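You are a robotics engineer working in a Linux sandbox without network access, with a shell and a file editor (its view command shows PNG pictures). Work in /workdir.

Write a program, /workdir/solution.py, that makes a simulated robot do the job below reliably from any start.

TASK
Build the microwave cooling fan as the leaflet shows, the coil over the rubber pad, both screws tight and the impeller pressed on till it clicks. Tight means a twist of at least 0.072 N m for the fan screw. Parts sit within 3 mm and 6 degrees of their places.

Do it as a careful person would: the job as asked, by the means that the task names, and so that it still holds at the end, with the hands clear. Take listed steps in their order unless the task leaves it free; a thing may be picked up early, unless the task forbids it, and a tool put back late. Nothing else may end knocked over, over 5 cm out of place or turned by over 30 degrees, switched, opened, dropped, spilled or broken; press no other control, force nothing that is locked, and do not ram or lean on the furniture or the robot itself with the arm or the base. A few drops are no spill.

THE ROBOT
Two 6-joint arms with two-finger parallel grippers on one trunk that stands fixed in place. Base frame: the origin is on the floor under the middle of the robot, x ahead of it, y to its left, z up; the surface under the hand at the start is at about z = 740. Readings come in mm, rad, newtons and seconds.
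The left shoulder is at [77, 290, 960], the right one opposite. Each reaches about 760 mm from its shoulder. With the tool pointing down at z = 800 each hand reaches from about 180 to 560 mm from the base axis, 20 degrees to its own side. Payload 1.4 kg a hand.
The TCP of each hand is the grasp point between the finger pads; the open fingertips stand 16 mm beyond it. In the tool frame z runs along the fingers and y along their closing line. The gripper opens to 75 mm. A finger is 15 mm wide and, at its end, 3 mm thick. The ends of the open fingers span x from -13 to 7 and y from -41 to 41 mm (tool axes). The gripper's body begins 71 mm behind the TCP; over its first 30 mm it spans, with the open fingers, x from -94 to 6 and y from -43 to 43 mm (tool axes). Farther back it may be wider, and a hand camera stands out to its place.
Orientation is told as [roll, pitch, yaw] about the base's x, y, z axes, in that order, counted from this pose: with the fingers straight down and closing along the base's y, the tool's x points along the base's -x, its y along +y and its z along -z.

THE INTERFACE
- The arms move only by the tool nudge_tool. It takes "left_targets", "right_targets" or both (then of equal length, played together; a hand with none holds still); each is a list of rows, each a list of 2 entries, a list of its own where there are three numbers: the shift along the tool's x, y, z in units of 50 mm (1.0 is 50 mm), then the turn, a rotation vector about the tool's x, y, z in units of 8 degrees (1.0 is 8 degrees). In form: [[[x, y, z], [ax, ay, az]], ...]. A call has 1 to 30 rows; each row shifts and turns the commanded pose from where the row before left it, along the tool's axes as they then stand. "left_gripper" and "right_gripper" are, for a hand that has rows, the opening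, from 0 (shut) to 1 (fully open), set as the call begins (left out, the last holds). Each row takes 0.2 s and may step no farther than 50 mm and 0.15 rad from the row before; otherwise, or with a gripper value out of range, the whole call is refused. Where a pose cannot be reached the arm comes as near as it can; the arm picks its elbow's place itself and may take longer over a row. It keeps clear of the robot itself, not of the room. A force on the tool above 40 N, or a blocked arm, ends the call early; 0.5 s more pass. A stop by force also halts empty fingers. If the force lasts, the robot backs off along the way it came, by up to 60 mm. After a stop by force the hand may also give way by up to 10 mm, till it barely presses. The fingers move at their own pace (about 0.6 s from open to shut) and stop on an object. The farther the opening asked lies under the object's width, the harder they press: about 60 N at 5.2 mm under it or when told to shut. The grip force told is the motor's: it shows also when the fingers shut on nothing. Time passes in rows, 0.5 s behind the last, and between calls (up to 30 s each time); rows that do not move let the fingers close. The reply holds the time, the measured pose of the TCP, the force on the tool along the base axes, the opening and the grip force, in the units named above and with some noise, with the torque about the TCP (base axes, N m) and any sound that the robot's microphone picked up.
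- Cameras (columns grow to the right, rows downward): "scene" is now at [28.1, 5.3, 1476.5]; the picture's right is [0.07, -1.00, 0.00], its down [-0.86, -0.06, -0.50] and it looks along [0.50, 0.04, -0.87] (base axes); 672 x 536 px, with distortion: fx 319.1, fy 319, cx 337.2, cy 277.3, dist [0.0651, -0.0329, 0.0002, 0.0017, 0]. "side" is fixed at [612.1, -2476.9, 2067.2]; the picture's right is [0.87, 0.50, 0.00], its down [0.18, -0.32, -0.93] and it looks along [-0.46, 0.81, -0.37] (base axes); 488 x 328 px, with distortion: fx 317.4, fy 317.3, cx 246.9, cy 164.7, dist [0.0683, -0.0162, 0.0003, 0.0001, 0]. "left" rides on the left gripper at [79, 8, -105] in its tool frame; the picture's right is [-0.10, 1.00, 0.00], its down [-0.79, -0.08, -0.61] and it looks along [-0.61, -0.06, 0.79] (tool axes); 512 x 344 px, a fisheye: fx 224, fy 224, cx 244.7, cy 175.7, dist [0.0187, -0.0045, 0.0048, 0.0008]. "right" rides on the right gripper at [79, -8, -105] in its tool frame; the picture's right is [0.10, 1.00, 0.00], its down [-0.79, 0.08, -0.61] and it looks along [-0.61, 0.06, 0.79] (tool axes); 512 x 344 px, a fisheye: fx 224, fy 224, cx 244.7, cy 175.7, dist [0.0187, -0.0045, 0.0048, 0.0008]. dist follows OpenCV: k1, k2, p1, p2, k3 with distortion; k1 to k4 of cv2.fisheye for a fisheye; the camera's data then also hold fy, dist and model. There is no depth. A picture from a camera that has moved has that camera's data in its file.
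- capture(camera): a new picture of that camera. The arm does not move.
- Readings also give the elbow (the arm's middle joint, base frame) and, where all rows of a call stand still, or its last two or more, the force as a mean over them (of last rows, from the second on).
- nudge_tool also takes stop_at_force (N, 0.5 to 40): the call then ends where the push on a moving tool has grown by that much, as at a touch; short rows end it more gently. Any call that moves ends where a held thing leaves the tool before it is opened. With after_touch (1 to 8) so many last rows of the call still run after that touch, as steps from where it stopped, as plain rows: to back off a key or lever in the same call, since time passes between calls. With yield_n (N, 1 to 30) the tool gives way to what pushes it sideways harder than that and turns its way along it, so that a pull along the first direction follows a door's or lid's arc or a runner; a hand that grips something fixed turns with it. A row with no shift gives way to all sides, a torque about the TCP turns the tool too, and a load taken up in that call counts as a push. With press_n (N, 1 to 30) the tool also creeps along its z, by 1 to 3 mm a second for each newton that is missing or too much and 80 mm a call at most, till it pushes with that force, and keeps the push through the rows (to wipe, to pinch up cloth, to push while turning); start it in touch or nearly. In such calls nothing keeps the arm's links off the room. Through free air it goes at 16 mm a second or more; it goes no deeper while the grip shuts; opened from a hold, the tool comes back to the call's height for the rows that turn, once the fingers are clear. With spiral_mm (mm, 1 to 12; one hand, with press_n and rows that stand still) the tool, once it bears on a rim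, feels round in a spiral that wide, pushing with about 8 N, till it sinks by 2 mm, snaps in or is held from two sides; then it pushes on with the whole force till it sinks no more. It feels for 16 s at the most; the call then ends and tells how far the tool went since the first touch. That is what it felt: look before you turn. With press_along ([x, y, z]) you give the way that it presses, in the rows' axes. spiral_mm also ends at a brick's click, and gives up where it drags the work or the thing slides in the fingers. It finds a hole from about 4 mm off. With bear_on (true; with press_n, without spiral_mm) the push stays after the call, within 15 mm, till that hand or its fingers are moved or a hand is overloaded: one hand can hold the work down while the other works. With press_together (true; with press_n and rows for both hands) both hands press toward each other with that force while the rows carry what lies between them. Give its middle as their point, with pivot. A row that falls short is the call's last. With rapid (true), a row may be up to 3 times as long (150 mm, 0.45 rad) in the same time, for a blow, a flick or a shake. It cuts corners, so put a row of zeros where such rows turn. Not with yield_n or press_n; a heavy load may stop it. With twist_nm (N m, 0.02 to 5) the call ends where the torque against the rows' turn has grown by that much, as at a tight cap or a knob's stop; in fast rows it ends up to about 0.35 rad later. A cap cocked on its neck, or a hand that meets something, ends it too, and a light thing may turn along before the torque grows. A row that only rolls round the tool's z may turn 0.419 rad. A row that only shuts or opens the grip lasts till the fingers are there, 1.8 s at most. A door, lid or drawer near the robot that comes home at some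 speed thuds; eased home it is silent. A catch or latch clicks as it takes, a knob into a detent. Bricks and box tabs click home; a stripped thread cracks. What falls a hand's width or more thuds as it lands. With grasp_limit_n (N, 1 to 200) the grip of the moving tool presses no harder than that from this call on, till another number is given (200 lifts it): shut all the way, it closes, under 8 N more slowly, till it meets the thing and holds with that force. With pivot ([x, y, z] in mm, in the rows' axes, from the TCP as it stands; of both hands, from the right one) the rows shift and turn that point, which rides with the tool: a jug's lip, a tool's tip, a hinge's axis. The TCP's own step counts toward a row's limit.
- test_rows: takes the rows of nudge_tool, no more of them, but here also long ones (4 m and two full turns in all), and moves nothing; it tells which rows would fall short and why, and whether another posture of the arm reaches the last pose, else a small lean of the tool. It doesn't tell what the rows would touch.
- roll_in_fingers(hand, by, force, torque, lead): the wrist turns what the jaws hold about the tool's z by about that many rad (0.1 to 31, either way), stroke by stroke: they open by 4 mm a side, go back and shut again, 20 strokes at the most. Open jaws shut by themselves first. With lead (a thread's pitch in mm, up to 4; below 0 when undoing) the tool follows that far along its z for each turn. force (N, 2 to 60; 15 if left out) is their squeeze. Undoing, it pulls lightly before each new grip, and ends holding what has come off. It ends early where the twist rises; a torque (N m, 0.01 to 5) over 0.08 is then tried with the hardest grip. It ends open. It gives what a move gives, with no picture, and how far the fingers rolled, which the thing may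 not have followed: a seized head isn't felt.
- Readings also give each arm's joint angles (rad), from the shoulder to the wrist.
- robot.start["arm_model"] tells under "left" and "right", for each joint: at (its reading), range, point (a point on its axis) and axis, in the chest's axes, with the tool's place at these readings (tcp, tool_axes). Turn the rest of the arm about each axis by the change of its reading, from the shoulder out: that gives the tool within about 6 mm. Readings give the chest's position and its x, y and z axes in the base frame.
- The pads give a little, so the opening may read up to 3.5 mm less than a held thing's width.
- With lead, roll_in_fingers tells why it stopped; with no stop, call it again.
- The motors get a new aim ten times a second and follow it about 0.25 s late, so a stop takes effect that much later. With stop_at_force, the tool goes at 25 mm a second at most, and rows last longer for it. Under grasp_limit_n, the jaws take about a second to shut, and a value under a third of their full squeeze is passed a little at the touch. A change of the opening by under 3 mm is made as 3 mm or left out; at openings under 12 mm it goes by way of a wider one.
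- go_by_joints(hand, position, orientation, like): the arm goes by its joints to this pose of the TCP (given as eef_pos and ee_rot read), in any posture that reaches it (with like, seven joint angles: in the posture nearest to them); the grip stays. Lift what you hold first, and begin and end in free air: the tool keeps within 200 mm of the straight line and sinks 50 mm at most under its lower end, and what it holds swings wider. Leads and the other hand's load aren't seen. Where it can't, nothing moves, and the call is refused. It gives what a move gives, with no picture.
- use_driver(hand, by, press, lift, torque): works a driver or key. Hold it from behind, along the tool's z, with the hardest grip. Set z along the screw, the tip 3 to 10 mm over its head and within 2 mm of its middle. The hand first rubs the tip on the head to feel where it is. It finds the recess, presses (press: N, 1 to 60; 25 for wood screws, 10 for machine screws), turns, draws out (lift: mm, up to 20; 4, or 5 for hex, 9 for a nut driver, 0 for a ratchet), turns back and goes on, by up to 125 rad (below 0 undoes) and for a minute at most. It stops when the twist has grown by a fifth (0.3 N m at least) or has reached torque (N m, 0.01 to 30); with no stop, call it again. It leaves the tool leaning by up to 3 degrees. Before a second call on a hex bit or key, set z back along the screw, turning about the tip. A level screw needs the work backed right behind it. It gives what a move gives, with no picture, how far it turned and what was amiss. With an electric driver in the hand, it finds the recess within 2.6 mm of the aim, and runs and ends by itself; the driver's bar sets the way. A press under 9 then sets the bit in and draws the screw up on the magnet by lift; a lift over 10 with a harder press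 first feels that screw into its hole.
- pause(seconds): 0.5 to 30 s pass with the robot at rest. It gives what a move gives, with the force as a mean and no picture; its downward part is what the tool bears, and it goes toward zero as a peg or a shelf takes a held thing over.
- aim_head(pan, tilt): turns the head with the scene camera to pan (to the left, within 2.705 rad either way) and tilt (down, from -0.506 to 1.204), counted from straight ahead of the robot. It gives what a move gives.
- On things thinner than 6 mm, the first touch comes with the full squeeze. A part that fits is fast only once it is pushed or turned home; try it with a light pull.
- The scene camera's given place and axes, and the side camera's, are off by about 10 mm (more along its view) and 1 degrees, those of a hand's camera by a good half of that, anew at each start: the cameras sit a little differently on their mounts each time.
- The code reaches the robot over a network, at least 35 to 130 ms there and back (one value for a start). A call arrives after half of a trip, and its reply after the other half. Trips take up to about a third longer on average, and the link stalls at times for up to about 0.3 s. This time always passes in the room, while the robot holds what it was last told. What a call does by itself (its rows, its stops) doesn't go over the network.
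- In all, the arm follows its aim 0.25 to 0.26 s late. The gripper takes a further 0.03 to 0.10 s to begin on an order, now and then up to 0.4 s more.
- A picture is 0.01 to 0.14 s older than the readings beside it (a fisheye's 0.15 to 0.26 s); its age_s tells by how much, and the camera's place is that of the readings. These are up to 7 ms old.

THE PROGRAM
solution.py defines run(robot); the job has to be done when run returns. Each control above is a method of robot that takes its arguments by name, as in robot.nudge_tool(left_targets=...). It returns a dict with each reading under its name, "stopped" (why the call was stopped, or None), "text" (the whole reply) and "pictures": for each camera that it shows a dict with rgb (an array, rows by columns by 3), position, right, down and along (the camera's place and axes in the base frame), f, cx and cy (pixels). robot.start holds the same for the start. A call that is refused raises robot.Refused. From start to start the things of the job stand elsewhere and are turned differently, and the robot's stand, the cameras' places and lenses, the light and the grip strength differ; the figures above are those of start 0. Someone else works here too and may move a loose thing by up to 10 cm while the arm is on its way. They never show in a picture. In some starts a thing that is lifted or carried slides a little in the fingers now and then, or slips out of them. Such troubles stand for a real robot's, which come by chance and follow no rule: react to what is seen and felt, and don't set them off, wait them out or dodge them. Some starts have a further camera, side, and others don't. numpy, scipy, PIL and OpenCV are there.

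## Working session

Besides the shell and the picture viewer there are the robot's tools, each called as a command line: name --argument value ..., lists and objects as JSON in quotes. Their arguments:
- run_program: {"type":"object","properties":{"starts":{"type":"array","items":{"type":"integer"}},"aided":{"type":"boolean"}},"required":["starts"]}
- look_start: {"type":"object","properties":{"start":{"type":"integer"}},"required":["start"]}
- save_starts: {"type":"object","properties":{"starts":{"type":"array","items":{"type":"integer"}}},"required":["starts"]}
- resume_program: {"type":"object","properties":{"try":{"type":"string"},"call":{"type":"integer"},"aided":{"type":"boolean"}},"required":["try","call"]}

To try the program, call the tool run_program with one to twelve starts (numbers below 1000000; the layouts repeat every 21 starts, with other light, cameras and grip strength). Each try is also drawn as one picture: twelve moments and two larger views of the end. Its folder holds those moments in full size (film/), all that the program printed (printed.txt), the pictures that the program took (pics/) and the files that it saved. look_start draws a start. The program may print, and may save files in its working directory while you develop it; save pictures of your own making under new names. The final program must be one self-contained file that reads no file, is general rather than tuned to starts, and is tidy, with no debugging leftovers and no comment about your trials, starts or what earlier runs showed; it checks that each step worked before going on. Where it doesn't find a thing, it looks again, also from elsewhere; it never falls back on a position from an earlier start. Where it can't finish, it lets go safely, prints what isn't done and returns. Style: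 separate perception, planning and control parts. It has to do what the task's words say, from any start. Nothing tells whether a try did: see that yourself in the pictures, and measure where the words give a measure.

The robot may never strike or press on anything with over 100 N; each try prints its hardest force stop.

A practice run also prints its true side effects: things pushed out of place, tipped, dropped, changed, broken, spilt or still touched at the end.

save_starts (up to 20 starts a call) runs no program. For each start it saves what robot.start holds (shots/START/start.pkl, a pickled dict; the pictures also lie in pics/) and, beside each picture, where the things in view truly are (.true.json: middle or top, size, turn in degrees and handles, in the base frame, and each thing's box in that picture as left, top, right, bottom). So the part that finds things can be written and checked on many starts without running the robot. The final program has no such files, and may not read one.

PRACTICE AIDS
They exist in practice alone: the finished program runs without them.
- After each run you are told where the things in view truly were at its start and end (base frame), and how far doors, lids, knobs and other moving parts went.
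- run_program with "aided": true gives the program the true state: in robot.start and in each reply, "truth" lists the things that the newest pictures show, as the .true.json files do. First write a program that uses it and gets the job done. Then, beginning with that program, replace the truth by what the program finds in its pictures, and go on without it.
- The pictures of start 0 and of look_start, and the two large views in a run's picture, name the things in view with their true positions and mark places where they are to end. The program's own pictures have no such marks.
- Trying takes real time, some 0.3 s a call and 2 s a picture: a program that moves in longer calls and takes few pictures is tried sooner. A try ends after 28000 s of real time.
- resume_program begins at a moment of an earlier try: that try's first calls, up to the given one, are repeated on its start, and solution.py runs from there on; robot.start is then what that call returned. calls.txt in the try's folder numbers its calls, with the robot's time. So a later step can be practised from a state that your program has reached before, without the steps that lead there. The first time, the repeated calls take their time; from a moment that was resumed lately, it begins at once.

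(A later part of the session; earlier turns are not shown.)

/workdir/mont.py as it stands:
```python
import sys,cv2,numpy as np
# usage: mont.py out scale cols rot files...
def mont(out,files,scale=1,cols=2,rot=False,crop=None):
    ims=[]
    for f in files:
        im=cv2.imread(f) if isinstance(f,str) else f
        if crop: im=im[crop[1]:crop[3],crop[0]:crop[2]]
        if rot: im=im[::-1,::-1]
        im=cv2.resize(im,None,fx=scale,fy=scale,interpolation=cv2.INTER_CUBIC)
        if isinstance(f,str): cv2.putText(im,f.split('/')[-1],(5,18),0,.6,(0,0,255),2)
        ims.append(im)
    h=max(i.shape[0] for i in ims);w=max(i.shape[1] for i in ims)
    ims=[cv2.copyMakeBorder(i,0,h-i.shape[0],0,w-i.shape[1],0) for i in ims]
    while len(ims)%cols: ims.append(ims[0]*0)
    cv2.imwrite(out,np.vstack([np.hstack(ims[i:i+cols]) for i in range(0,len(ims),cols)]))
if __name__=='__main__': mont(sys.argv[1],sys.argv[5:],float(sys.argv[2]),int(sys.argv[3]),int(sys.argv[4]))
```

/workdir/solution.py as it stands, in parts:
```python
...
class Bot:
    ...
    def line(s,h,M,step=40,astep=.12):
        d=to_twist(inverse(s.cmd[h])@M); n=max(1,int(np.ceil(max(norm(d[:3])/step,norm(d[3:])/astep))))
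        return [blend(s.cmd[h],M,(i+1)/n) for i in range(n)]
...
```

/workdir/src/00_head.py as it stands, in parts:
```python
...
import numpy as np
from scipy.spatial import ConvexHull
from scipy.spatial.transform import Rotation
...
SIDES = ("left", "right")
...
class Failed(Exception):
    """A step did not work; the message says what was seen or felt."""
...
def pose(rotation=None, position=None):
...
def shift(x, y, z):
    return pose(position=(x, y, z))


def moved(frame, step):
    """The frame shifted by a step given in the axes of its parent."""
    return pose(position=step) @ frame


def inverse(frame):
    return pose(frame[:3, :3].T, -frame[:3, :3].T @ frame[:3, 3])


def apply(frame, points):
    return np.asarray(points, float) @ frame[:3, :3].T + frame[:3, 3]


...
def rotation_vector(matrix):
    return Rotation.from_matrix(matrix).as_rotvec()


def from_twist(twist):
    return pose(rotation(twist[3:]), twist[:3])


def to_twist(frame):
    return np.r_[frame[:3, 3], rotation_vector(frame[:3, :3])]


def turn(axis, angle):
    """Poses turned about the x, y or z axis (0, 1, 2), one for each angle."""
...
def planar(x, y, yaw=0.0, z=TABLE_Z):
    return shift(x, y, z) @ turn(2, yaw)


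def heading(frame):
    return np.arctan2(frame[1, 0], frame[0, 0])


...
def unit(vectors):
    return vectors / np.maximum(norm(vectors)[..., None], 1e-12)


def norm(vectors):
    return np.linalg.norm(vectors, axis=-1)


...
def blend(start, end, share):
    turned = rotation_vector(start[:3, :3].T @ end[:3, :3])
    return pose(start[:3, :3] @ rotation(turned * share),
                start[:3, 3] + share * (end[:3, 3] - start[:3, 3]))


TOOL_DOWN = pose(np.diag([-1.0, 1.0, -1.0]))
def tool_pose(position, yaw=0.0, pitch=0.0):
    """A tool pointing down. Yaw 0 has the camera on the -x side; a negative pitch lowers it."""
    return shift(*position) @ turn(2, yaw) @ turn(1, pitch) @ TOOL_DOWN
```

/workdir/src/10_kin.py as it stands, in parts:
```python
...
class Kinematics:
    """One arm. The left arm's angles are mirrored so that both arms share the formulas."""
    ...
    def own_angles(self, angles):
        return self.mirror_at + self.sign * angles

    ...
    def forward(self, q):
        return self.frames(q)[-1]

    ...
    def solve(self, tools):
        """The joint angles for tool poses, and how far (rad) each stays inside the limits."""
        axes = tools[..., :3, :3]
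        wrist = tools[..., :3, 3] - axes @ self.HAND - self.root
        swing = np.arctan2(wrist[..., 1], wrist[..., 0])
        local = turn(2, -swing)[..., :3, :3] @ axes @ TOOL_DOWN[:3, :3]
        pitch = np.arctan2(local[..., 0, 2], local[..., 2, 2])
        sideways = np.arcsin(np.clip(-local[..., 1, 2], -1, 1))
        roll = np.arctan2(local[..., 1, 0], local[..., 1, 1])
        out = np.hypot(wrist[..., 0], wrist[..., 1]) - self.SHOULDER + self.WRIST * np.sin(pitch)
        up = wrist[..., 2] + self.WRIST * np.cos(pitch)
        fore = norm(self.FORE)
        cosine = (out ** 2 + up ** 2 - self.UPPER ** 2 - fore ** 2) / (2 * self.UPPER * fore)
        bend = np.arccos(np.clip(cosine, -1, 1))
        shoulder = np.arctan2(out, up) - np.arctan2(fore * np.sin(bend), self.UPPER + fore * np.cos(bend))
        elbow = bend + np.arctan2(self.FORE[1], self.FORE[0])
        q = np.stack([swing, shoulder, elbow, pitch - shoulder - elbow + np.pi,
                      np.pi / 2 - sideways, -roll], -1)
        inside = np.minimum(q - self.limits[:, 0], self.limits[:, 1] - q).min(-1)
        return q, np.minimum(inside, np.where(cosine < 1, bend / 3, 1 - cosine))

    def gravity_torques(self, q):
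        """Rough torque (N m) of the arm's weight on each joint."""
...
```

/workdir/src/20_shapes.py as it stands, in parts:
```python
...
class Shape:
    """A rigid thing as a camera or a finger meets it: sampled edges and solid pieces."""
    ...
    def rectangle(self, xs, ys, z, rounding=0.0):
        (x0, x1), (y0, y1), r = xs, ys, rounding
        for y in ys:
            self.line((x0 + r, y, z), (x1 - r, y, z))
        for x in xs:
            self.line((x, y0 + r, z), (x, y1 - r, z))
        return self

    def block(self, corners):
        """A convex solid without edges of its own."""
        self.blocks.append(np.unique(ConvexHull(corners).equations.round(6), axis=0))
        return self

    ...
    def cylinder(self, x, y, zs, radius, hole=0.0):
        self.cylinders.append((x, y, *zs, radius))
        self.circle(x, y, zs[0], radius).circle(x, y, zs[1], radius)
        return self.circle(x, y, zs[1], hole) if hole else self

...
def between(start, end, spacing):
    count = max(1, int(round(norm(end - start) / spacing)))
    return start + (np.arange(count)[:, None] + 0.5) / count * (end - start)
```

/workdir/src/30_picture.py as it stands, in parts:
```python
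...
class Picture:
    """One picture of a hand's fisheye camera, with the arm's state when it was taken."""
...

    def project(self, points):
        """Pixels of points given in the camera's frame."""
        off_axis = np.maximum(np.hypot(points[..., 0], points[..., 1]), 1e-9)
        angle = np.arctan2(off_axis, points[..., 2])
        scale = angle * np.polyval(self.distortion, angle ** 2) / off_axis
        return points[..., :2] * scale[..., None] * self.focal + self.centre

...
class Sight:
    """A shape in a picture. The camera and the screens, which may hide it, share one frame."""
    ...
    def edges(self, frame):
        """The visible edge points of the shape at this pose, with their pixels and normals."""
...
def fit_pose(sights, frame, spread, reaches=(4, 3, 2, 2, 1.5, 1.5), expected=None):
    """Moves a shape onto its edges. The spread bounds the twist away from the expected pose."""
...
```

View /workdir/v/a.png

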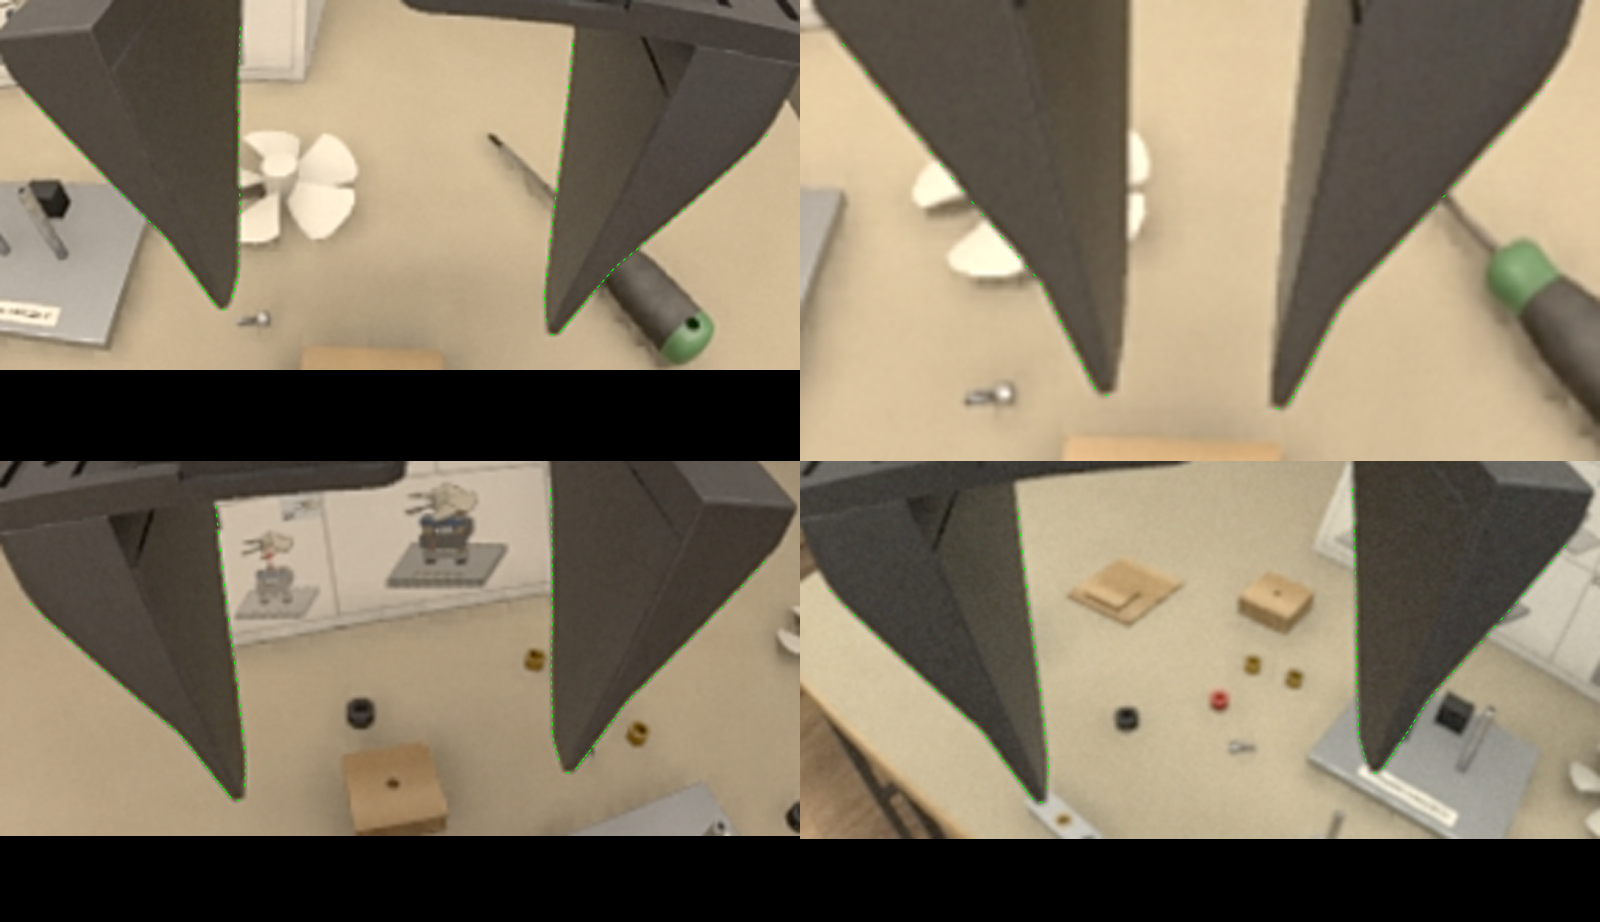

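```bash
cd /workdir && cat > src/22_hand.py <<'EOF'

class Hand:
    """The gripper in the tool's frame."""

    TIP = 16.0
    FRONT = 6.5
    BACK = -4.2
    FULL_OPENING = 75.0
    # Up the finger: z, its thickness, the x of its back edge and how far its inner face recedes.
    PROFILE = np.array([[TIP, 2.65, BACK, 0.0], [4.0, 4.75, -15.5, 0.0], [-12.0, 7.55, -30.0, 0.9],
                        [-29.0, 14.6, -45.2, 1.9], [-50.0, 23.2, -64.0, 3.0], [-58.0, 24.5, -72.0, 3.0]])
    CASING = [((-94, 7), (-45, 45), (-101, -57)), ((-78, -10), (-34, 34), (-235, -101)),
              ((55, 102), (-31, 31), (-142, -90)), ((-10, 75), (-22, 22), (-150, -122))]

    @classmethod
    def finger(cls, opening, side, levels):
        """Corners of one finger, four at each of the chosen levels of the profile."""
        return np.array([[(x, side * (opening / 2 + y), z) for x, y in
                          ((cls.FRONT, gap), (cls.FRONT, thick), (back, thick), (back, gap))]
                         for z, thick, back, gap in cls.PROFILE[levels]])

    @classmethod
    @lru_cache(maxsize=64)
    def shape(cls, opening):
        shape = Shape()
        for side in (-1, 1):
            corners = cls.finger(opening, side, slice(None))
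            shape.block(corners[:3].reshape(-1, 3)).block(corners[2:].reshape(-1, 3))
            shape.line(corners[0, 0], *corners[:5, 1])
            if opening > 30:
                shape.line(corners[0, 0], *corners[:4, 3])
        wide = max(45, opening / 2 + 25)
        shape.block(list(itertools.product((-94, 7), (-wide, wide), (-72, -57))))
        for extent in cls.CASING[:2]:
            shape.block(list(itertools.product(*extent)))
        return shape

    @classmethod
    @lru_cache(maxsize=64)
    def cloud(cls, opening):
        """Points all over the hand, densest at the fingertips."""
        points = []
        for side in (-1, 1):
            corners = cls.finger(opening, side, slice(None))
            for z in np.r_[16:-12:-4, -12:-60:-7.5]:
                ring = np.apply_along_axis(lambda c: np.interp(-z, -cls.PROFILE[:, 0], c), 0, corners)
                spacing = 4 + (cls.TIP - z) / 14
                points += [ring, *(between(a, b, spacing) for a, b in zip(ring, np.roll(ring, 1, 0)))]
        for extent in cls.CASING:
            grid = np.meshgrid(*(np.linspace(a, b, 2 + int((b - a) / 16)) for a, b in extent), indexing="ij")
            grid = np.stack(grid, -1).reshape(-1, 3)
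            points.append(grid[(grid[..., None] == extent).any((1, 2)) & (grid[:, 2] > -160)])
        return np.vstack(points)

    @classmethod
    def tips(cls, opening):
        return np.vstack([cls.finger(opening, side, [0])[0] for side in (-1, 1)])

EOF
cat >> src/30_picture.py <<'EOF'

def scan(sight, frame, steps, blur=1.2):
    """How well the shape's edges lie on the picture's for each shift (in the camera's parent axes)."""
    points, _, normals = sight.edges(frame)
    if len(points) < 8:
        return np.zeros(len(steps))
    chosen = slice(None, None, 1 + len(points) // 160)
    back = inverse(sight.camera)
    spots = apply(back @ frame, points[chosen]) + (steps @ back[:3, :3].T)[:, None]
    pixels = np.clip(np.rint(sight.picture.project(spots)).astype(int), 0, sight.picture.size - 1)
    across = np.einsum("spcd,pd->spc", sight.picture.gradient(blur)[pixels[..., 1], pixels[..., 0]], normals[chosen])
    contrast = norm(across) * blur
    return (contrast / (contrast + 6)).mean(1)


def lattice(spacing, *extents):
    """All points of a grid that reaches this far either way along each axis."""
    axes = [np.arange(-(e // spacing), e // spacing + 1) * spacing for e in extents]
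    return np.stack(np.meshgrid(*axes, indexing="ij"), -1).reshape(-1, len(extents)).astype(float)

EOF
python - <<'EOF'
p='/workdir/src/30_picture.py'; s=open(p).read()
s=s.replace('''    def project(self, points):''','''    @lru_cache(maxsize=4)
    def gradient(self, blur):
        soft = cv2.GaussianBlur(self.smooth, (0, 0), blur)
        return np.stack(np.gradient(soft, axis=(1, 0)), -1)

    def project(self, points):''')
open(p,'w').write(s)
EOF
cat > src/40_calib.py <<'EOF'

# ======================================================================
# Perception: calibration
# ======================================================================

@dataclass
class Stance:
    """Joint readings, the weight on each joint, the way it last moved and how hard its motor pulls."""

    joints: np.ndarray
    torques: np.ndarray
    sense: np.ndarray
    strain: np.ndarray


class Calibration:
    """Where the hand and its camera truly are for given readings."""

    OFFSET, FLEX, LASH, STRAIN, HAND, ROOT = slice(0, 6), slice(6, 12), slice(12, 18), slice(18, 24), slice(24, 30), slice(30, 33)
    USUAL = np.r_[np.zeros(6), 0, 0.001, 0.001, 0.014, 0.014, 0, np.zeros(21)]
    SPREAD = np.r_[0.02, 0.02, 0.02, 0.03, 0.03, 0.06, 1e-6, 4e-4, 4e-4, 0.004, 0.004, 1e-6,
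                   np.full(6, 0.003), np.full(6, 0.15), 0.6, 0.6, 0.6, 0.004, 0.004, 0.004, 1.0, 1.0, 2.0]
    JOINT_NOISE = 0.001

    def __init__(self, kinematics, mount):
        self.kinematics, self.mount = kinematics, mount
        self.values = self.USUAL.copy()

    def tool(self, stance, values=None):
        v = self.values if values is None else values
        q = (stance.joints + v[self.OFFSET] + v[self.FLEX] * stance.torques + v[self.LASH] * stance.sense
             + v[self.STRAIN] * stance.strain)
        return shift(*v[self.ROOT]) @ self.kinematics.forward(q) @ from_twist(v[self.HAND])

    def joints(self, tools):
        """The readings that bring the hand to these poses, and their margins from the limits."""
        v = self.values
        q, _ = self.kinematics.solve(shift(*-v[self.ROOT]) @ tools @ inverse(from_twist(v[self.HAND])))
        read = q - v[self.OFFSET] - v[self.FLEX] * self.kinematics.gravity_torques(q)
        return read, self.kinematics.margin(read)

    def find_mount(self, pictures):
        """Places the camera on the hand by the outlines of the fingers."""
        sights = [Sight(p, Hand.shape(round(p.opening, 1)), self.mount) for p in pictures]
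        steps = lattice(1.5, 16, 13, 20)
        best = steps[sum(scan(s, np.eye(4), steps) for s in sights).argmax()]
        fit = fit_pose(sights, shift(*best), [6, 6, 6, 0.006, 0.006, 0.006], expected=np.eye(4))
        if fit.quality < 0.5:
            raise Failed("the hand's camera does not show the fingers clearly")
        self.mount = inverse(fit.frame) @ self.mount


def calibrate(sightings, landmark):
    """Fits the arms' errors, and a landmark's place on the table, to sightings of that landmark.

    A sighting is a picture, the landmark's pose in the camera's frame and that pose's covariance.
    """
    groups = {}
    for sighting in sightings:
        groups.setdefault(sighting[0].arm.calibration, []).append(sighting)
    size = len(Calibration.USUAL)

    def misfit_of(calibration, group):
        stances = Stance(*map(np.array, zip(*(vars(p.stance).values() for p, _, _ in group))))
        seen = calibration.mount @ np.array([frame for _, frame, _ in group])
        jacobians = calibration.kinematics.jacobian(stances.joints, landmark[:3, 3])
        local = np.kron(np.eye(2), landmark[:3, :3].T) @ jacobians * Calibration.JOINT_NOISE
        noise = np.array([c for _, _, c in group]) + local @ local.swapaxes(1, 2) + np.diag([0.04] * 3 + [1e-6] * 3)
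        whiten = np.linalg.inv(np.linalg.cholesky(noise))

        def misfit(scaled, place):
            error = inverse(place) @ calibration.tool(stances, Calibration.USUAL + scaled * Calibration.SPREAD) @ seen
            return (whiten @ np.c_[error[:, :3, 3], rotation_vector(error[:, :3, :3])][..., None]).ravel()
        return misfit

    misfits = [misfit_of(*item) for item in groups.items()]

    def place_of(x):
        return planar(*landmark[:2, 3] + x[:2], heading(landmark) + x[2] / 100)

    def residuals(x):
        errors = np.concatenate([f(scaled, place_of(x)) for f, scaled in zip(misfits, x[3:].reshape(-1, size))])
        return np.r_[errors / (1 + (errors / 3) ** 2) ** 0.25, x[3:]]

    start = np.r_[0, 0, 0, np.concatenate([(c.values - c.USUAL) / c.SPREAD for c in groups])]
    solution = least_squares(residuals, start, method="lm", max_nfev=12 * len(start), xtol=1e-4)
    for calibration, scaled in zip(groups, solution.x[3:].reshape(-1, size)):
        calibration.values = Calibration.USUAL + scaled * Calibration.SPREAD
    return place_of(solution.x), np.sqrt(np.mean(solution.fun[:6 * len(sightings)] ** 2))

EOF
cat > src/60_arm.py <<'EOF'

# ======================================================================
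# Control: the arm
# ======================================================================

class Slack:
    """Learns how far each joint's command has to lead the joint: friction, sag and the load's weight."""

    STIFFNESS = np.array([80.0, 80.0, 80.0, 10.0, 10.0, 10.0])
    NOISE = np.array([2.5, 4.0, 5.0, 4.0, 2.0, 2.0]) * 1e-3

    def __init__(self, kinematics):
        self.kinematics = kinematics
        self.state = np.r_[0, -4, -2, 0, 0, 0, 6.5, 24, 18, 21, 18, 16, 0] * 1e-3
        self.covariance = np.diag(np.r_[1.5, 4, 4, 3, 2, 2, 1.5, 3, 3, 3, 2, 2, 0] ** 2 * 1e-6)

    def _terms(self, q, sense):
        weight = 9.81e-3 * self.kinematics.jacobian(q)[2] / self.STIFFNESS
        friction = np.ones(6)
        friction[1] += 0.06 * (self.kinematics.gravity_torques(q)[1] - 8)
        return np.c_[np.eye(6), np.diag(sense * friction), weight]

    def lead(self, q, sense=0.0):
        return self._terms(q, sense) @ self.state

    def learn(self, q, sense, lead):
        terms = self._terms(q, sense)[sense != 0]
        if len(terms):
            self.covariance[:6, :6] += np.diag((0.15 * self.NOISE) ** 2)
            spread = terms @ self.covariance @ terms.T + np.diag(self.NOISE[sense != 0] ** 2)
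            bound = 2.5 * np.sqrt(np.diag(spread))
            gain = self.covariance @ terms.T @ np.linalg.inv(spread)
            self.state = self.state + gain @ np.clip(lead[sense != 0] - terms @ self.state, -bound, bound)
            self.covariance = self.covariance - gain @ terms @ self.covariance

    def carry(self, mass):
        self.state[12] = mass
        self.covariance[12] = self.covariance[:, 12] = 0
        self.covariance[12, 12] = (0.3 * mass) ** 2


class Arm:
    """Moves one hand along paths of true poses."""

    ROW_MM, ROW_RAD, MOST_ROWS = 50.0, np.radians(8), 30
    LONGEST_MM, LONGEST_RAD = 48.0, 0.145
    SMALLEST_MOVE = 0.0025

    def __init__(self, robot, side):
        self.robot, self.side = robot, side
        self.kinematics = Kinematics(side, robot.start)
        self.slack = Slack(self.kinematics)
        self.aim = self._pose_in(robot.start)
        self.stance = None
        self._read(robot.start)
        view = robot.start["pictures"][side]
        axes = Rotation.from_matrix(np.array([view["right"], view["down"], view["along"]]).T).as_matrix()
        self.calibration = Calibration(self.kinematics, inverse(self.aim) @ pose(axes, view["position"]))

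    @property
    def tool(self):
        return self.calibration.tool(self.stance)

    def _pose_in(self, reply):
        axes = Rotation.from_euler("xyz", reply[self.side + "_ee_rot"]).as_matrix()
        return pose(axes, reply[self.side + "_eef_pos"]) @ TOOL_DOWN

    def _read(self, reply):
        self.reply = reply
        self.opening = reply[self.side + "_gripper_width"]
        self.squeeze = reply[self.side + "_gripper_force"]
        angles = self.kinematics.own_angles(np.array(reply[self.side + "_joint angles"])[Kinematics.REAL_JOINTS])
        q = self.kinematics.refine(angles, self._pose_in(reply))
        sense = np.zeros(6)
        if self.stance is not None:
            sense = np.clip(self.stance.sense + (q - self.stance.joints) / 0.003, -1, 1)
        self.stance = Stance(q, self.kinematics.gravity_torques(q), sense, self.kinematics.solve(self.aim)[0] - q)

    def photograph(self):
        return Picture(self.robot.capture(camera=self.side)["pictures"][self.side], self)

    def rows(self, aims):
        rows = []
        for aim in aims:
            twist = to_twist(inverse(self.aim) @ aim)
            count = int(max(norm(twist[:3]) / self.LONGEST_MM, norm(twist[3:]) / self.LONGEST_RAD)) + 1
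            for stop in [blend(self.aim, aim, (i + 1) / count) for i in range(count)]:
                twist = to_twist(inverse(self.aim) @ stop)
                rows.append([(twist[:3] / self.ROW_MM).tolist(), (twist[3:] / self.ROW_RAD).tolist()])
                self.aim = stop
        return rows

    def command(self, joint_rows, opening=None, **options):
        """Sends joint commands, one for each row."""
        rows = self.rows(self.kinematics.forward(np.array(joint_rows)))
        if opening is not None:
            options[self.side + "_gripper"] = float(np.clip(opening / Hand.FULL_OPENING, 0, 1))
        for first in range(0, len(rows), self.MOST_ROWS):
            reply = self.robot.nudge_tool(**{self.side + "_targets": rows[first:first + self.MOST_ROWS]}, **options)
            self._read(reply)
            if reply["stopped"] or "out of reach" in reply["text"]:
                raise Failed(f"the {self.side} arm was stopped: {reply['stopped'] or 'out of reach'}")

    def resynchronise(self):
        """Gives an absolute command, so that the commanded pose is known. The hand must be in free air."""
        self.aim = self.kinematics.forward(self.stance.joints)
        angles = Rotation.from_matrix((self.aim @ TOOL_DOWN)[:3, :3]).as_euler("xyz")
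        self._read(self.robot.go_by_joints(hand=self.side, position=self.aim[:3, 3].tolist(), orientation=angles.tolist()))

    def track(self, path, opening=None, free=True, relax=True):
        """Follows joint positions, one for each row, leading each joint by its friction."""
        lash = self.calibration.values[Calibration.LASH]
        start = self.stance.joints
        reached, last = start + lash * self.stance.sense, np.zeros(6)
        commands, travelled = [], np.zeros(6)
        for q in path:
            sense = np.sign(q - reached) * (np.abs(q - reached) > self.SMALLEST_MOVE)
            if not commands:
                commands.append(start + self.slack.lead(start, 0.7 * sense))
            travelled = np.where(sense * last < 0, 0, travelled) + (q - reached) * (sense != 0)
            last = np.where(sense != 0, sense, last)
            reached = np.where(last * (q - reached) > 0, q, reached)
            goal = np.where(last != 0, reached - lash * last, start)
            commands.append(goal + self.slack.lead(q, last))
        commands.append(commands[-1])
        self.command(commands + [goal + self.slack.lead(goal, relax * 0 if relax is True else relax)], opening)
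        if free:
            self.slack.learn(goal, last * (np.abs(travelled) > 0.012), commands[-1] - self.stance.joints)
        self.error = self.stance.joints - goal

    def glide(self, goal, speed=150.0, **options):
        """Moves the hand along a straight line."""
        start = self.tool
        twist = to_twist(inverse(start) @ goal)
        poses = [blend(start, goal, share) for share in eased(max(norm(twist[:3]), 300 * norm(twist[3:])) / speed)]
        path, margins = self.calibration.joints(np.array(poses))
        if margins.min() < 0.03:
            raise Failed(f"the {self.side} arm cannot reach along that line")
        self.track(path, **options)

    def swing(self, goal, **options):
        """Moves the hand by its joints."""
        start, (end, margin) = self.stance.joints, self.calibration.joints(goal)
        if margin < 0.03:
            raise Failed(f"the {self.side} arm cannot reach that pose")
        sweep = [to_twist(inverse(a) @ b) for a, b in itertools.pairwise(self.kinematics.forward(np.linspace(start, end, 6)))]
        seconds = sum(max(norm(t[:3]) / 200, norm(t[3:]) / 0.6) for t in sweep)
        self.track(start + eased(seconds)[:, None] * (end - start), **options)


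def eased(seconds):
    """Shares of a way, one for each row, that start gently and end more gently still."""
    count = int(np.ceil(seconds / 0.2))
    ramp = [0.1, 0.3, 0.6][:count + 1]
    speeds = np.r_[ramp[1:], np.ones(max(0, count - 2)), ramp[::-1]]
    return np.cumsum(speeds) / speeds.sum()

EOF
python - <<'EOF'
p='/workdir/src/10_kin.py'; s=open(p).read()
s=s.replace('''        inside = np.minimum(q - self.limits[:, 0], self.limits[:, 1] - q).min(-1)
        return q, np.minimum(inside, np.where(cosine < 1, bend / 3, 1 - cosine))
''','''        return q, np.where(cosine < 1, self.margin(q), 1 - cosine)

    def margin(self, q):
        """How far the joints stay inside their limits, and the elbow from being straight."""
        bend = q[..., 2] - np.arctan2(self.FORE[1], self.FORE[0])
        return np.minimum(np.minimum(q - self.limits[:, 0], self.limits[:, 1] - q).min(-1), bend / 3)

    def refine(self, q, tool):
        """Joint angles that agree best with both the angle readings and the finer pose reading."""
        here = self.forward(q)
        error = np.r_[tool[:3, 3] - here[:3, 3], rotation_vector(tool[:3, :3] @ here[:3, :3].T)]
        jacobian = self.jacobian(q)
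        noise = np.diag([0.1] * 3 + [0.0007] * 3) ** 2 / 0.001 ** 2
        return q + jacobian.T @ np.linalg.solve(jacobian @ jacobian.T + noise, error)
''')
open(p,'w').write(s)
p='/workdir/src/00_head.py'; s=open(p).read()
s=s.replace("from scipy.spatial import ConvexHull","from scipy.optimize import least_squares\nfrom scipy.spatial import ConvexHull")
open(p,'w').write(s)
EOF
cat > src/24_parts.py <<'EOF'

POST_SPACING = 23.0
MOTOR_Y = -2.77
POST_TOP = 72.0


def base_shape():
    shape = Shape(spacing=4.0).block(list(itertools.product((-70.5, 70.5), (-58, 58), (0, 10))))
    shape.rectangle((-70.5, 70.5), (-58, 58), 10, rounding=3)
    shape.rectangle((-35.94, 35.94), (-52, -39.46), 10)
    shape.box((-11.9, 11.9), (25.2, 40.76), (10, 31.85))
    for x in (-POST_SPACING, POST_SPACING):
        shape.cylinder(x, MOTOR_Y, (10, 71.3), 4, hole=1.9)
    return shape

EOF
cat > dev/rec.py <<'EOF'

import pickle as _pickle
np.set_printoptions(precision=2,suppress=True,linewidth=170)
class Recorder:
    def __init__(s,robot): s._r=robot; s.start=robot.start; s.Refused=robot.Refused; s.log=[]; s.truth=robot.start.get('truth')
    def __getattr__(s,name):
        def call(**k):
            r=getattr(s._r,name)(**k); s.log.append((name,k,r))
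            if r.get('truth'): s.truth=r['truth']
            return r
        return call
    def save(s): _pickle.dump((s.start,s.log),open('log.pkl','wb'))
def true_things(truth,name):
    truth=truth['things'] if isinstance(truth,dict) else truth
    return [planar(*t['centre'][:2],np.radians(t['yaw'])) for t in truth if t['name']==name]
EOF
cat > dev/e3.py <<'EOF'
def locate(pic,shape,guess,wide):
    s=Sight(pic,shape,pic.camera,[(Hand.shape(round(pic.opening)),pic.tool)])
    if wide:
        steps=lattice(2.,40,40,0); best=(0,None)
        for yaw in np.arange(-.15,.16,.05):
            for dz in(-10,0,10):
                f=moved(guess,(0,0,dz))@turn(2,yaw); sc=scan(s,f,steps,1.8)
                if sc.max()>best[0]: best=(sc.max(),moved(f,steps[sc.argmax()]))
        guess=best[1]
    return fit_pose([s],guess,[15,15,15,.08,.08,.08],(8,6,4,3,2,2,1.5,1.5))
def view_pose(arm,target,rng):
    for _ in range(3000):
        a=np.arctan2(*(target[:2]-arm.kinematics.root[:2])[::-1]); M=tool_pose([0,0,0],a+rng.uniform(-1.3,1.3),rng.uniform(-.6,.35))@turn(0,rng.uniform(-.3,.3))
        ray=unit(np.array([rng.uniform(-.35,.0),rng.uniform(-.25,.25),1])); eye=np.array([79,0,-105.])
        M=moved(M,target-M[:3,:3]@(eye+ray*rng.uniform(240,330)))
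        if arm.calibration.joints(M)[1]>.15 and apply(M,Hand.cloud(75))[:,2].min()>855 and apply(M,Hand.cloud(75))[:,0].max()<600 and M[1,3]*(1 if arm.side=='left' else -1)>-130: return M
def run(robot):
    robot=Recorder(robot); rng=np.random.default_rng(1); out=[]
    try:
        arms={h:Arm(robot,h) for h in SIDES}; B=true_things(robot.truth,'fan base')[0]; shape=base_shape()
        for h,a in arms.items():
            a.resynchronise(); a.swing(tool_pose([250,400*(1 if h=='left' else -1),930]))
            p1=a.photograph(); a.command([a.kinematics.solve(a.aim)[0]]*3,opening=35); p2=a.photograph(); m0=a.calibration.mount; a.calibration.find_mount([p1,p2]); print(h,'mount',to_twist(a.calibration.mount@inverse(m0)))
        S=[]
        for h,a in arms.items():
            for i in range(14):
                M=view_pose(a,B[:3,3]+[0,0,20],rng); a.swing(M,opening=75); print(h,'err',a.error*1e3,a.tool[:3,3]-M[:3,3])
                for k in range(2):
                    if k: a.command([a.stance.joints+a.slack.lead(a.stance.joints,rng.choice([-.75,.75],6))]*2)
                    p=a.photograph(); f=locate(p,shape,B,i<4 and not k); out.append((h,p.stance,inverse(p.camera)@f.frame,f.covariance,f.quality,a.calibration.mount))
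                    print('   q %.2f n %d'%(f.quality,f.count),to_twist(inverse(B)@f.frame)*[1,1,1,1e3,1e3,1e3])
                    if f.quality>.55 and f.count>60:
                        S.append((p,inverse(p.camera)@f.frame,f.covariance))
                        if not k: B,rms=calibrate(S,B)
            print(rms,a.calibration.values*1e3,a.slack.state*1e3)
            a.swing(tool_pose([250,400*(1 if h=='left' else -1),930]))
    finally:
        robot.save(); _pickle.dump([(h,vars(s),*r) for h,s,*r in out],open('out.pkl','wb'))
EOF
cat > build.sh <<'EOF'
#!/bin/bash
# build.sh [dev files...]: concatenates the sources
cat src/*.py "$@" > solution.py; python -c "import solution"
EOF
chmod +x build.sh; ./build.sh dev/rec.py dev/e3.py; python -c "
import pickle; st=pickle.load(open('shots/1/start.pkl','rb')); print(st.keys()); l=pickle.load(open('runs/008_start1/log.pkl','rb')); print(str(l[-1]['reply']['truth'])[:300])"
```

```text
dict_keys(['stopped', 'text', 't', 'left_eef_pos', 'left_ee_rot', 'left_ft_force', 'left_moment', 'left_gripper_width', 'left_gripper_force', 'left_joint angles', 'left_elbow', 'right_eef_pos', 'right_ee_rot', 'right_ft_force', 'right_moment', 'right_gripper_width', 'right_gripper_force', 'right_joint angles', 'right_elbow', 'chest position', 'chest axes', 'head pan, tilt', 'pictures', 'arm_model'])
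[{'name': 'fan base', 'centre': [462.0, -37.0, 776.0], 'size': [140.0, 115.0, 72.0], 'yaw': -91.0, 'tilt': 0, 'foot_top_z': [740.0, 812.0]}, {'name': 'rubber grommet', 'centre': [271.0, -81.0, 745.0], 'size': [18.0, 18.0, 10.0], 'yaw': -16.0, 'tilt': 0, 'foot_top_z': [740.0, 750.0]}, {'name': 'brass
```

run_program --starts '[1]' --aided true

```text
start 1: the program ran to its end; ended at 172 s after 124 calls; force stops 0; side effects: none; picture: runs/009_start1/film.png
truly, at the start (base frame, mm): fan base middle [462.0, -37.0, 776.0], turned -91.0 degrees; rubber grommet middle [271.0, -81.0, 745.0], turned -16.0 degrees; brass spacer middle [360.0, -179.0, 745.0], turned -62.0 degrees; brass spacer middle [370.0, 218.0, 745.0], turned 91.0 degrees; rubber grommet middle [249.0, -10.0, 745.0], turned -174.0 degrees; brass spacer middle [370.0, 108.0, 745.0], turned 52.0 degrees; brass spacer middle [272.0, 249.0, 745.0], turned 45.0 degrees; flat bearing bridge middle [350.0, 290.0, 744.0], turned -164.0 degrees; fan rotor middle [305.0, 163.0, 781.0], turned 53.0 degrees; fan stator middle [338.0, -3.0, 754.0], turned 166.0 degrees; blue bearing bridge middle [231.0, 125.0, 746.0], turned -88.0 degrees; thrust collar middle [333.0, -88.0, 745.0], turned -10.0 degrees; fan impeller middle [523.0, -188.0, 753.0], turned 81.0 degrees; fan screw middle [369.0, -134.0, 744.0], turned -176.0 degrees; fan screw middle [428.0, -185.0, 744.0], turned 96.0 degrees; stator rest middle [446.0, 260.0, 745.0], turned -90.0 degrees
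truly, at the end (base frame, mm): fan base middle [462.0, -37.0, 776.0], turned -91.0 degrees; rubber grommet middle [271.0, -81.0, 745.0], turned -16.0 degrees; brass spacer middle [360.0, -179.0, 745.0], turned -62.0 degrees; brass spacer middle [370.0, 218.0, 745.0], turned 91.0 degrees; rubber grommet middle [249.0, -10.0, 745.0], turned -174.0 degrees; brass spacer middle [370.0, 108.0, 745.0], turned 52.0 degrees; brass spacer middle [272.0, 249.0, 745.0], turned 45.0 degrees; flat bearing bridge middle [350.0, 290.0, 744.0], turned -164.0 degrees; fan rotor middle [305.0, 163.0, 781.0], turned 53.0 degrees; fan stator middle [338.0, -3.0, 754.0], turned 166.0 degrees; blue bearing bridge middle [231.0, 125.0, 746.0], turned -88.0 degrees; thrust collar middle [333.0, -88.0, 745.0], turned -10.0 degrees; fan impeller middle [523.0, -188.0, 753.0], turned 81.0 degrees; fan screw middle [369.0, -134.0, 744.0], turned -176.0 degrees; fan screw middle [428.0, -185.0, 744.0], turned 96.0 degrees; fan screw block middle [392.0, -250.0, 748.0], turned -90.0 degrees
[-0.41 -4.33  0.97 -5.99 -5.53  1.2 ] [0.58 1.48 1.66]
   q 0.75 n 338 [1.05 1.1  2.39 3.08 4.99 0.88]
   q 0.74 n 338 [ 1.57  0.57  0.86  5.63  0.02 -2.29]
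right err [-2.33  2.37  1.17  1.14 -0.99  3.26] [ 0.02 -0.92 -1.68]
   q 0.72 n 335 [-0.26  0.85  0.56  1.77 -0.62  0.13]
   q 0.74 n 335 [ 0.19  0.66  0.32  1.45 -0.08 -0.61]
right err [ 2.79  0.92 -2.6   1.38  2.67 -3.13] [-0.28  0.77 -0.13]
   q 0.79 n 284 [ 1.96 -1.61  0.41 -9.88 -2.49 -0.75]
   q 0.81 n 284 [ 0.78 -0.82 -0.69 -5.88  0.84 -0.82]
right err [ 0.9  -0.76 -5.05  5.96  2.67 -0.82] [-0.2  -0.14  1.24]
   q 0.75 n 302 [  0.37  -1.95  -2.96   9.19 -17.53  -2.81]
   q 0.79 n 302 [ 0.1  -2.53 -1.75  6.47 -7.35 -4.7 ]
right err [-4.14  3.47  3.99 -0.07 -3.98 -6.91] [-0.19 -2.21 -3.51]
   q 0.70 n 327 [ 0.66 -2.01  2.87 -2.57  2.37  4.02]
   q 0.71 n 326 [-0.2   2.    1.4  -8.16 -2.75  1.07]
right err [ 0.14  4.31 -3.08 -1.6   1.63 -1.06] [ 0.85  0.37 -1.81]
   q 0.78 n 328 [1.07 1.62 0.51 7.04 4.17 1.14]
   q 0.79 n 328 [1.21 1.19 1.41 4.65 6.48 0.5 ]
right err [ 0.16  6.9  -6.23  7.88 -1.98  3.85] [-0.33  0.43 -1.74]
   q 0.71 n 326 [-0.55  0.57 -0.47 -3.02  9.02  1.02]
   q 0.71 n 326 [-0.95  0.24 -0.58 -3.33  5.11  1.44]
right err [ 2.78  0.78 -0.2   4.47  5.92  3.98] [-1.01 -0.23 -1.17]
   q 0.71 n 262 [ 1.3  -0.29 -1.79  1.72 -5.49  0.48]
   q 0.70 n 262 [ 1.09 -1.27 -2.43 -0.07 -6.18 -0.74]
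right err [-1.57 -1.95  3.99 -7.69 -5.49 -3.1 ] [ 0.64  0.32 -0.36]
   q 0.74 n 334 [ -2.54  -2.74  -1.13 -12.23  -7.81   2.01]
   q 0.78 n 334 [-1.89 -0.66 -1.15 -9.19 -6.68 -0.87]
right err [-1.89 -2.06 -0.54  3.15 -1.6  -1.12] [-0.25 -0.89  0.59]
   q 0.79 n 316 [-0.49 -2.06 -0.12  4.23  3.25  2.13]
   q 0.80 n 316 [ 0.55 -1.63 -0.86  2.48  0.42  3.63]
right err [ 0.1   2.72 -6.14 -4.1  -2.16 -1.4 ] [1.83 1.35 0.29]
   q 0.78 n 337 [ -0.59  -1.05  -1.32 -11.36   1.78  -0.03]
   q 0.82 n 337 [ -0.13  -1.52  -1.78 -10.9   -0.09  -1.39]
right err [-1.78  5.62 -3.33  1.09 -0.86  2.62] [ 0.73 -0.27 -1.69]
   q 0.77 n 338 [-0.43  1.11  0.25 -4.55 -1.99 -1.23]
   q 0.76 n 338 [ 0.    0.29  0.32 -1.59 -2.76 -0.57]
1.117579916638703 [    8.82    -3.22   -12.92    -3.25    17.81    43.62     0.       0.44     0.97     9.08    18.23    -0.      -2.03     0.3      1.05    -0.03    -1.06    -0.34
  -124.58   -53.77   -80.09    21.8    -88.74   -49.35  1961.21   470.45 -1264.14    -2.08    -8.1     -0.73   -74.04 -1191.3   3620.92] [ 0.51 -7.35  0.35 -0.61  0.58  0.43  9.41 26.21 17.08 19.75 20.63 19.24  0.  ]
```

```bash
cd /workdir && grep -E "mount|^[0-9]" -A1 runs/009_start1/printed.txt | head -20; cat > t.py <<'EOF'
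exec(open('solution.py').read()); exec(open('dev/tools.py').read())
out=pickle.load(open('runs/009_start1/out.pkl','rb')); st=pickle.load(open('shots/1/start.pkl','rb'))
R=[]
for a,b in zip(out[::2],out[1::2]):
    if min(a[4],b[4])<.6: continue
    K=Kinematics(a[0],st); qa,qb=a[1]['joints'],b[1]['joints']
    # true camera motion from the pictures, in joint space
    Ta=K.forward(qa); Tb=Ta@a[5]@a[2]@inverse(b[2])@inverse(a[5]); dq=K.solve(Tb)[0]-qa
    R.append((dq,qb-qa,b[1]['strain']-a[1]['strain'],a[1]['sense']))
R=np.array(R)*1e3
np.set_printoptions(precision=1)
for j in range(6):
    print('J',j+1); o=np.argsort(R[:,2,j]); 
    for k,n in((2,'strain'),(1,'read  '),(0,'true  ')): print(n,R[o,k,j])
    print('sense ',R[o,3,j]/1e3)
EOF
python t.py
```

```text
left mount [-1.13 -1.75  7.32 -0.    0.01  0.  ]
right mount [-6.75  1.52  2.6  -0.01  0.01  0.  ]
left err [ 3.85 -4.64  3.83  4.54  4.25  3.51] [-0.81  2.28  0.52]
--
1.0451987662766427 [    0.       2.5    -19.57    30.12   -25.88   -92.91    -0.       0.36     1.05    11.43    22.53    -0.      -1.24     0.58     1.65     0.51     0.62    -0.97
  -250.59  -100.48   -65.15   -41.59   -60.3    -54.77   956.13   332.17 -1716.11     3.42    -5.41    -1.06    -0.       0.    1989.34] [-1.27 -6.26 -0.27 -1.39 -0.39 -1.9   9.39 28.51 16.81 23.36 19.08 20.17  0.  ]
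--
1.117579916638703 [    8.82    -3.22   -12.92    -3.25    17.81    43.62     0.       0.44     0.97     9.08    18.23    -0.      -2.03     0.3      1.05    -0.03    -1.06    -0.34
  -124.58   -53.77   -80.09    21.8    -88.74   -49.35  1961.21   470.45 -1264.14    -2.08    -8.1     -0.73   -74.04 -1191.3   3620.92] [ 0.51 -7.35  0.35 -0.61  0.58  0.43  9.41 26.21 17.08 19.75 20.63 19.24  0.  ]
J 1
strain [-7.3 -6.5 -5.6 -4.6 -4.5 -4.2 -3.8 -3.4 -3.1 -3.1 -3.  -2.1 -1.9 -1.9 -1.9 -1.3 -1.1  2.1  2.6  3.3  3.7  3.9  4.2  4.3  4.4  5. ]
read   [-2.2 -1.8 -1.1 -3.3 -1.3 -3.2 -4.4 -5.2 -1.3 -1.2 -1.3 -4.3 -5.4 -3.3 -1.4 -1.7 -5.3  1.1  4.5  4.4  2.4  1.6  5.2  1.5  4.1  1.9]
true   [  1.3  -0.    1.5 -10.6   1.6  -0.4   0.4  -0.2   1.6  -3.3  -0.1  -2.9  -0.3   2.1  -2.1   0.1   0.5   6.6   0.   -2.5   0.8  -0.8  -1.   -0.2  -0.1  -0.8]
sense  [ 1. -1. -1.  1. -1.  1.  1.  1.  1. -1. -1.  1.  1. -1. -1. -1.  1.  1. -1. -1.  1.  1. -1.  1. -1.  1.]
J 2
strain [-26.2 -25.7 -23.9 -23.9 -23.8 -22.3 -20.8 -20.4 -20.3 -20.3 -18.6 -18.5  18.5  19.6  20.9  21.1  21.3  22.5  23.4  23.5  23.5  24.2  24.7  25.1  25.6  29. ]
read   [-0.5 -1.2 -0.7 -0.6 -1.  -1.3 -0.9 -1.  -1.5 -0.6 -0.8 -1.2  2.   7.4  1.4  0.5  2.1  0.2  0.2  1.5  2.   1.4  1.6 -0.1  1.6 -0.2]
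true   [  7.9  -3.2  -6.7   2.9   2.7   1.7  -3.3   4.3   2.2   4.3 -10.   -0.6  -0.1  15.4 -22.8   3.3   1.3  -0.2   6.9  14.2  -4.4   7.9   5.2   4.1  -1.3   9.6]
sense  [ 1.  1.  1.  1.  1.  1. -1.  1.  1.  1. -1.  1.  1.  1. -1. -1. -1. -1.  1. -1. -1. -1. -1.  1.  1.  1.]
J 3
strain [-22.4 -18.8 -16.1 -15.8 -15.  -13.9 -12.7 -12.4 -11.   -9.1  -8.3  -6.4  -5.8  -3.1  -1.    7.4   7.5   8.9   9.6  14.   14.1  15.3  15.6  16.1  16.2  18. ]
read   [  0.5   0.3  -1.8  -2.2   1.7  -1.8  -0.7  -0.4  -0.5  -0.8  -0.9  14.8   0.1  18.1  10.6  -0.4  -1.    0.2   1.2   0.2 -26.6  -0.3   0.8  -1.5   1.4  -1. ]
true   [-13.1 -34.3   4.   -8.2 -16.2  -9.    4.5  -1.1 -15.4  -7.6  26.8   8.1 -12.2  11.3  16.9  12.3   5.4  -4.   -3.9  -3.4 -41.3   1.5  -4.1  -5.8  -0.6  12.4]
sense  [-1. -1.  1. -1. -1.  1.  1.  1.  1. -1.  1. -1. -1. -1. -1.  1. -1. -1. -1.  1. -1. -1. -1. -1.  1. -1.]
J 4
strain [-22.  -19.7 -16.8 -13.2 -12.  -11.2 -11.  -10.1  -8.8  -4.7   9.8  11.7  11.7  12.2  13.6  13.9  14.9  15.2  15.9  16.7  16.9  17.5  18.   18.6  19.4  19.4]
read   [-0.4 -1.2 -0.  -0.  -0.6 -1.6 -0.7 -4.4  0.2 13.4  1.5  1.9  3.1  1.1  4.2  1.8  1.3  0.4  1.1  1.1  0.3  0.3 -0.4 -0.2  1.1  1. ]
true   [  5.1   3.3   4.3 -13.6   3.1   5.5  -3.   -9.1  -6.9  21.1   5.3   5.8   5.1   0.9  -3.2   6.7  -1.6   9.8  11.9   5.8   8.8   1.6   2.1  23.3  -2.   -9.2]
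sense  [-1.  1.  1. -1. -1.  1. -1.  1. -1. -1.  1.  1. -1. -1.  1. -1.  1. -1. -1.  1.  1. -1. -1.  1. -1. -1.]
J 5
strain [-19.1 -16.4 -16.  -14.3 -14.2 -14.1 -13.7 -13.  -12.7 -12.4 -11.9 -11.6 -11.4 -10.9 -10.    9.9  10.3  10.9  11.   11.3  12.2  12.6  12.8  14.5  15.9  17.2]
read   [-1.1 -1.1 -1.1 -2.1 -3.5 -4.2 -3.3 -0.9 -2.9 -1.8  0.4  0.1 -1.7 -4.8 -2.5  3.8  2.6  0.9  0.5  3.4  2.1  1.1  0.5  0.8  1.1  3.6]
true   [  0.1 -17.4  -2.2  -0.1   1.1  -5.4  -0.5   3.4  -0.9   2.3  -0.6   0.1  -5.6   3.5   0.1  -0.1  -7.2   1.8  -0.8  -1.4   2.4  -2.9   0.8  -0.2   3.9  -1.8]
sense  [-1.  1.  1.  1.  1.  1.  1. -1. -1. -1. -1. -1. -1.  1. -1. -1.  1.  1.  1. -1.  1. -1.  1.  1. -1. -1.]
J 6
strain [-15.5 -14.7 -14.5 -14.2 -11.6 -11.4 -10.8 -10.3 -10.2  -9.7  -9.6  -7.7   6.9  10.1  10.9  11.   11.1  11.6  12.3  12.8  12.9  13.1  14.6  14.9  15.9  16.3]
read   [-1.2  0.1 -0.4 -1.8 -1.4 -0.8 -1.  -4.9 -1.5 -1.  -3.1 -2.8  0.7  0.7  0.8  1.7  2.1  2.4  1.1  1.8  0.4  3.5  0.2  2.3  1.7  2.5]
true   [-2.8  1.5 -1.3  0.3 -2.8 -1.2 -1.7 -1.5 -0.4  0.3  1.9 -2.1  2.4  0.1 -0.6  0.2 -0.4  6.9 -2.5  2.8  2.3 -9.4  1.3  0.8 -1.   5.6]
sense  [ 1. -1.  1.  1.  1. -1. -1. -1. -1.  1. -1. -1.  1.  1.  1. -1.  1.  1. -1.  1.  1.  1. -1. -1. -1.  1.]
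```

```bash
cd /workdir && cat > t.py <<'EOF'
exec(open('solution.py').read()); exec(open('dev/tools.py').read())
out=pickle.load(open('runs/009_start1/out.pkl','rb'))
A=np.array([[o[1][k] for k in('joints','strain','torques','sense')] for o in out]); a,b=A[::2],A[1::2]; kp=[80,80,80,10,10,10]
for j in range(6):
    d=(b[:,0,j]-a[:,0,j])*1e3; sa,sb=a[:,1,j]*1e3,b[:,1,j]*1e3; g=a[:,2,j]/kp[j]*1e3
    for gg in (0,1):
        f=lambda s,x:x[0]*np.tanh((s-gg*g)/x[1])+x[2]*s
        r=least_squares(lambda x:f(sb,x)-f(sa,x)-d,[1,3,.05],loss='cauchy',f_scale=.4); print(j+1,gg,r.x.round(3).tolist(),np.median(np.abs(r.fun)).round(2))
    if j in(0,4): print(np.c_[sa,sb,d,g,a[:,3,j]].T.round(1))
EOF
python t.py
```

```text
1 0 [-5.068, 31.564, 0.545] 1.14
1 1 [-5.068, 31.564, 0.545] 1.14
[[-3.1  0.2  1.4  1.4 -1.5 -1.4  1.2  2.8 -0.4 -2.1 -1.3  0.2 -3.6 -3.2 -0.3 -2.7  0.4  2.4 -2.5 -1.1  3.8  0.1  0.1 -2.6  1.4  1.9  0.2  2. ]
 [-4.4  4.5 -2.8 -0.5 -4.6  1.9 -3.3 -4.4 -1.4  2.3  5.6  3.9 -6.7 -5.  -3.4 -4.6 -1.7 -1.4 -5.4 -5.6  5.9 -5.5  5.1  1.6 -5.1 -1.5  2.8  6. ]
 [-1.7  1.5 -3.2 -5.4 -1.9  4.4 -3.3 -2.2 -5.3  4.1  0.6  2.4 -1.2 -3.3 -1.3 -1.4 -4.3 -4.4 -1.3 -1.3  1.1 -1.1  1.9  5.2 -1.8 -5.2  4.5  1.6]
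 [ 0.   0.   0.   0.   0.   0.   0.   0.   0.   0.   0.   0.   0.   0.   0.   0.   0.   0.   0.   0.   0.   0.   0.   0.   0.   0.   0.   0. ]
 [-1.   1.   1.   1.  -1.  -1.   1.   1.   1.  -1.   1.   1.  -1.  -1.   1.  -1.   1.   1.  -1.  -1.   1.  -1.   1.  -1.  -1.   1.  -1.   1. ]]
2 0 [189.826, 136.938, -1.322] 0.39
2 1 [1.0, 3.0, 0.049] 0.43
3 0 [905.392, 108.315, -8.285] 1.06
3 1 [-8.488, 3.0, -0.007] 0.9
4 0 [665.171, 109.601, -5.992] 0.58
4 1 [2.379, 7.161, 0.048] 0.62
5 0 [1166.579, 75.191, -15.259] 0.85
5 1 [1.747, 6.699, 0.048] 0.59
[[ -4.3  -3.9   0.3   1.8  -4.8  -1.    3.   -0.1   2.3  -3.3  -2.2   3.1  -1.7   1.   -1.9  -1.4   4.6   1.3  -2.2  -2.8   3.4  -1.6   1.7  -5.9   4.7   1.5   2.3
    1.3]
 [ 10.2 -15.7  11.2 -10.9  10.1   9.3 -13.4 -12.6 -12.1 -14.9  11.4 -11.1 -13.2  -9.9  10.2  11.2  -9.5  14.1 -12.2  13.1  14.2 -14.6 -14.2  11.4 -14.4 -12.1  12.2
   12.7]
 [  0.8   0.4   0.5  -2.9   1.6   2.6  -1.1  -1.8  -2.1   0.1   1.6  -3.5  -1.7  -4.8   2.1   1.1  -4.2   0.5  -2.5   1.1   0.9  -0.9  -1.1   3.6  -1.1  -3.3   3.8
    3.4]
 [ -3.6   3.6 -19.8 -14.6  15.9  14.6 -16.5  -4.6 -15.9  11.   -2.6  -8.9   0.1  -4.6  -3.4  15.8  -4.7 -13.5  -4.5  25.1 -12.3  -3.5 -16.4   4.5  13.5  -5.6   3.
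   -0.1]
 [  1.   -1.    1.   -1.   -1.    1.    1.   -1.    1.   -1.    1.    1.   -1.    1.    1.   -1.    1.    1.   -1.   -1.    1.   -1.    1.   -1.   -1.    1.   -1.
   -1. ]]
6 0 [309.219, 70.524, -4.222] 0.47
6 1 [0.307, 0.007, 0.085] 0.54
```

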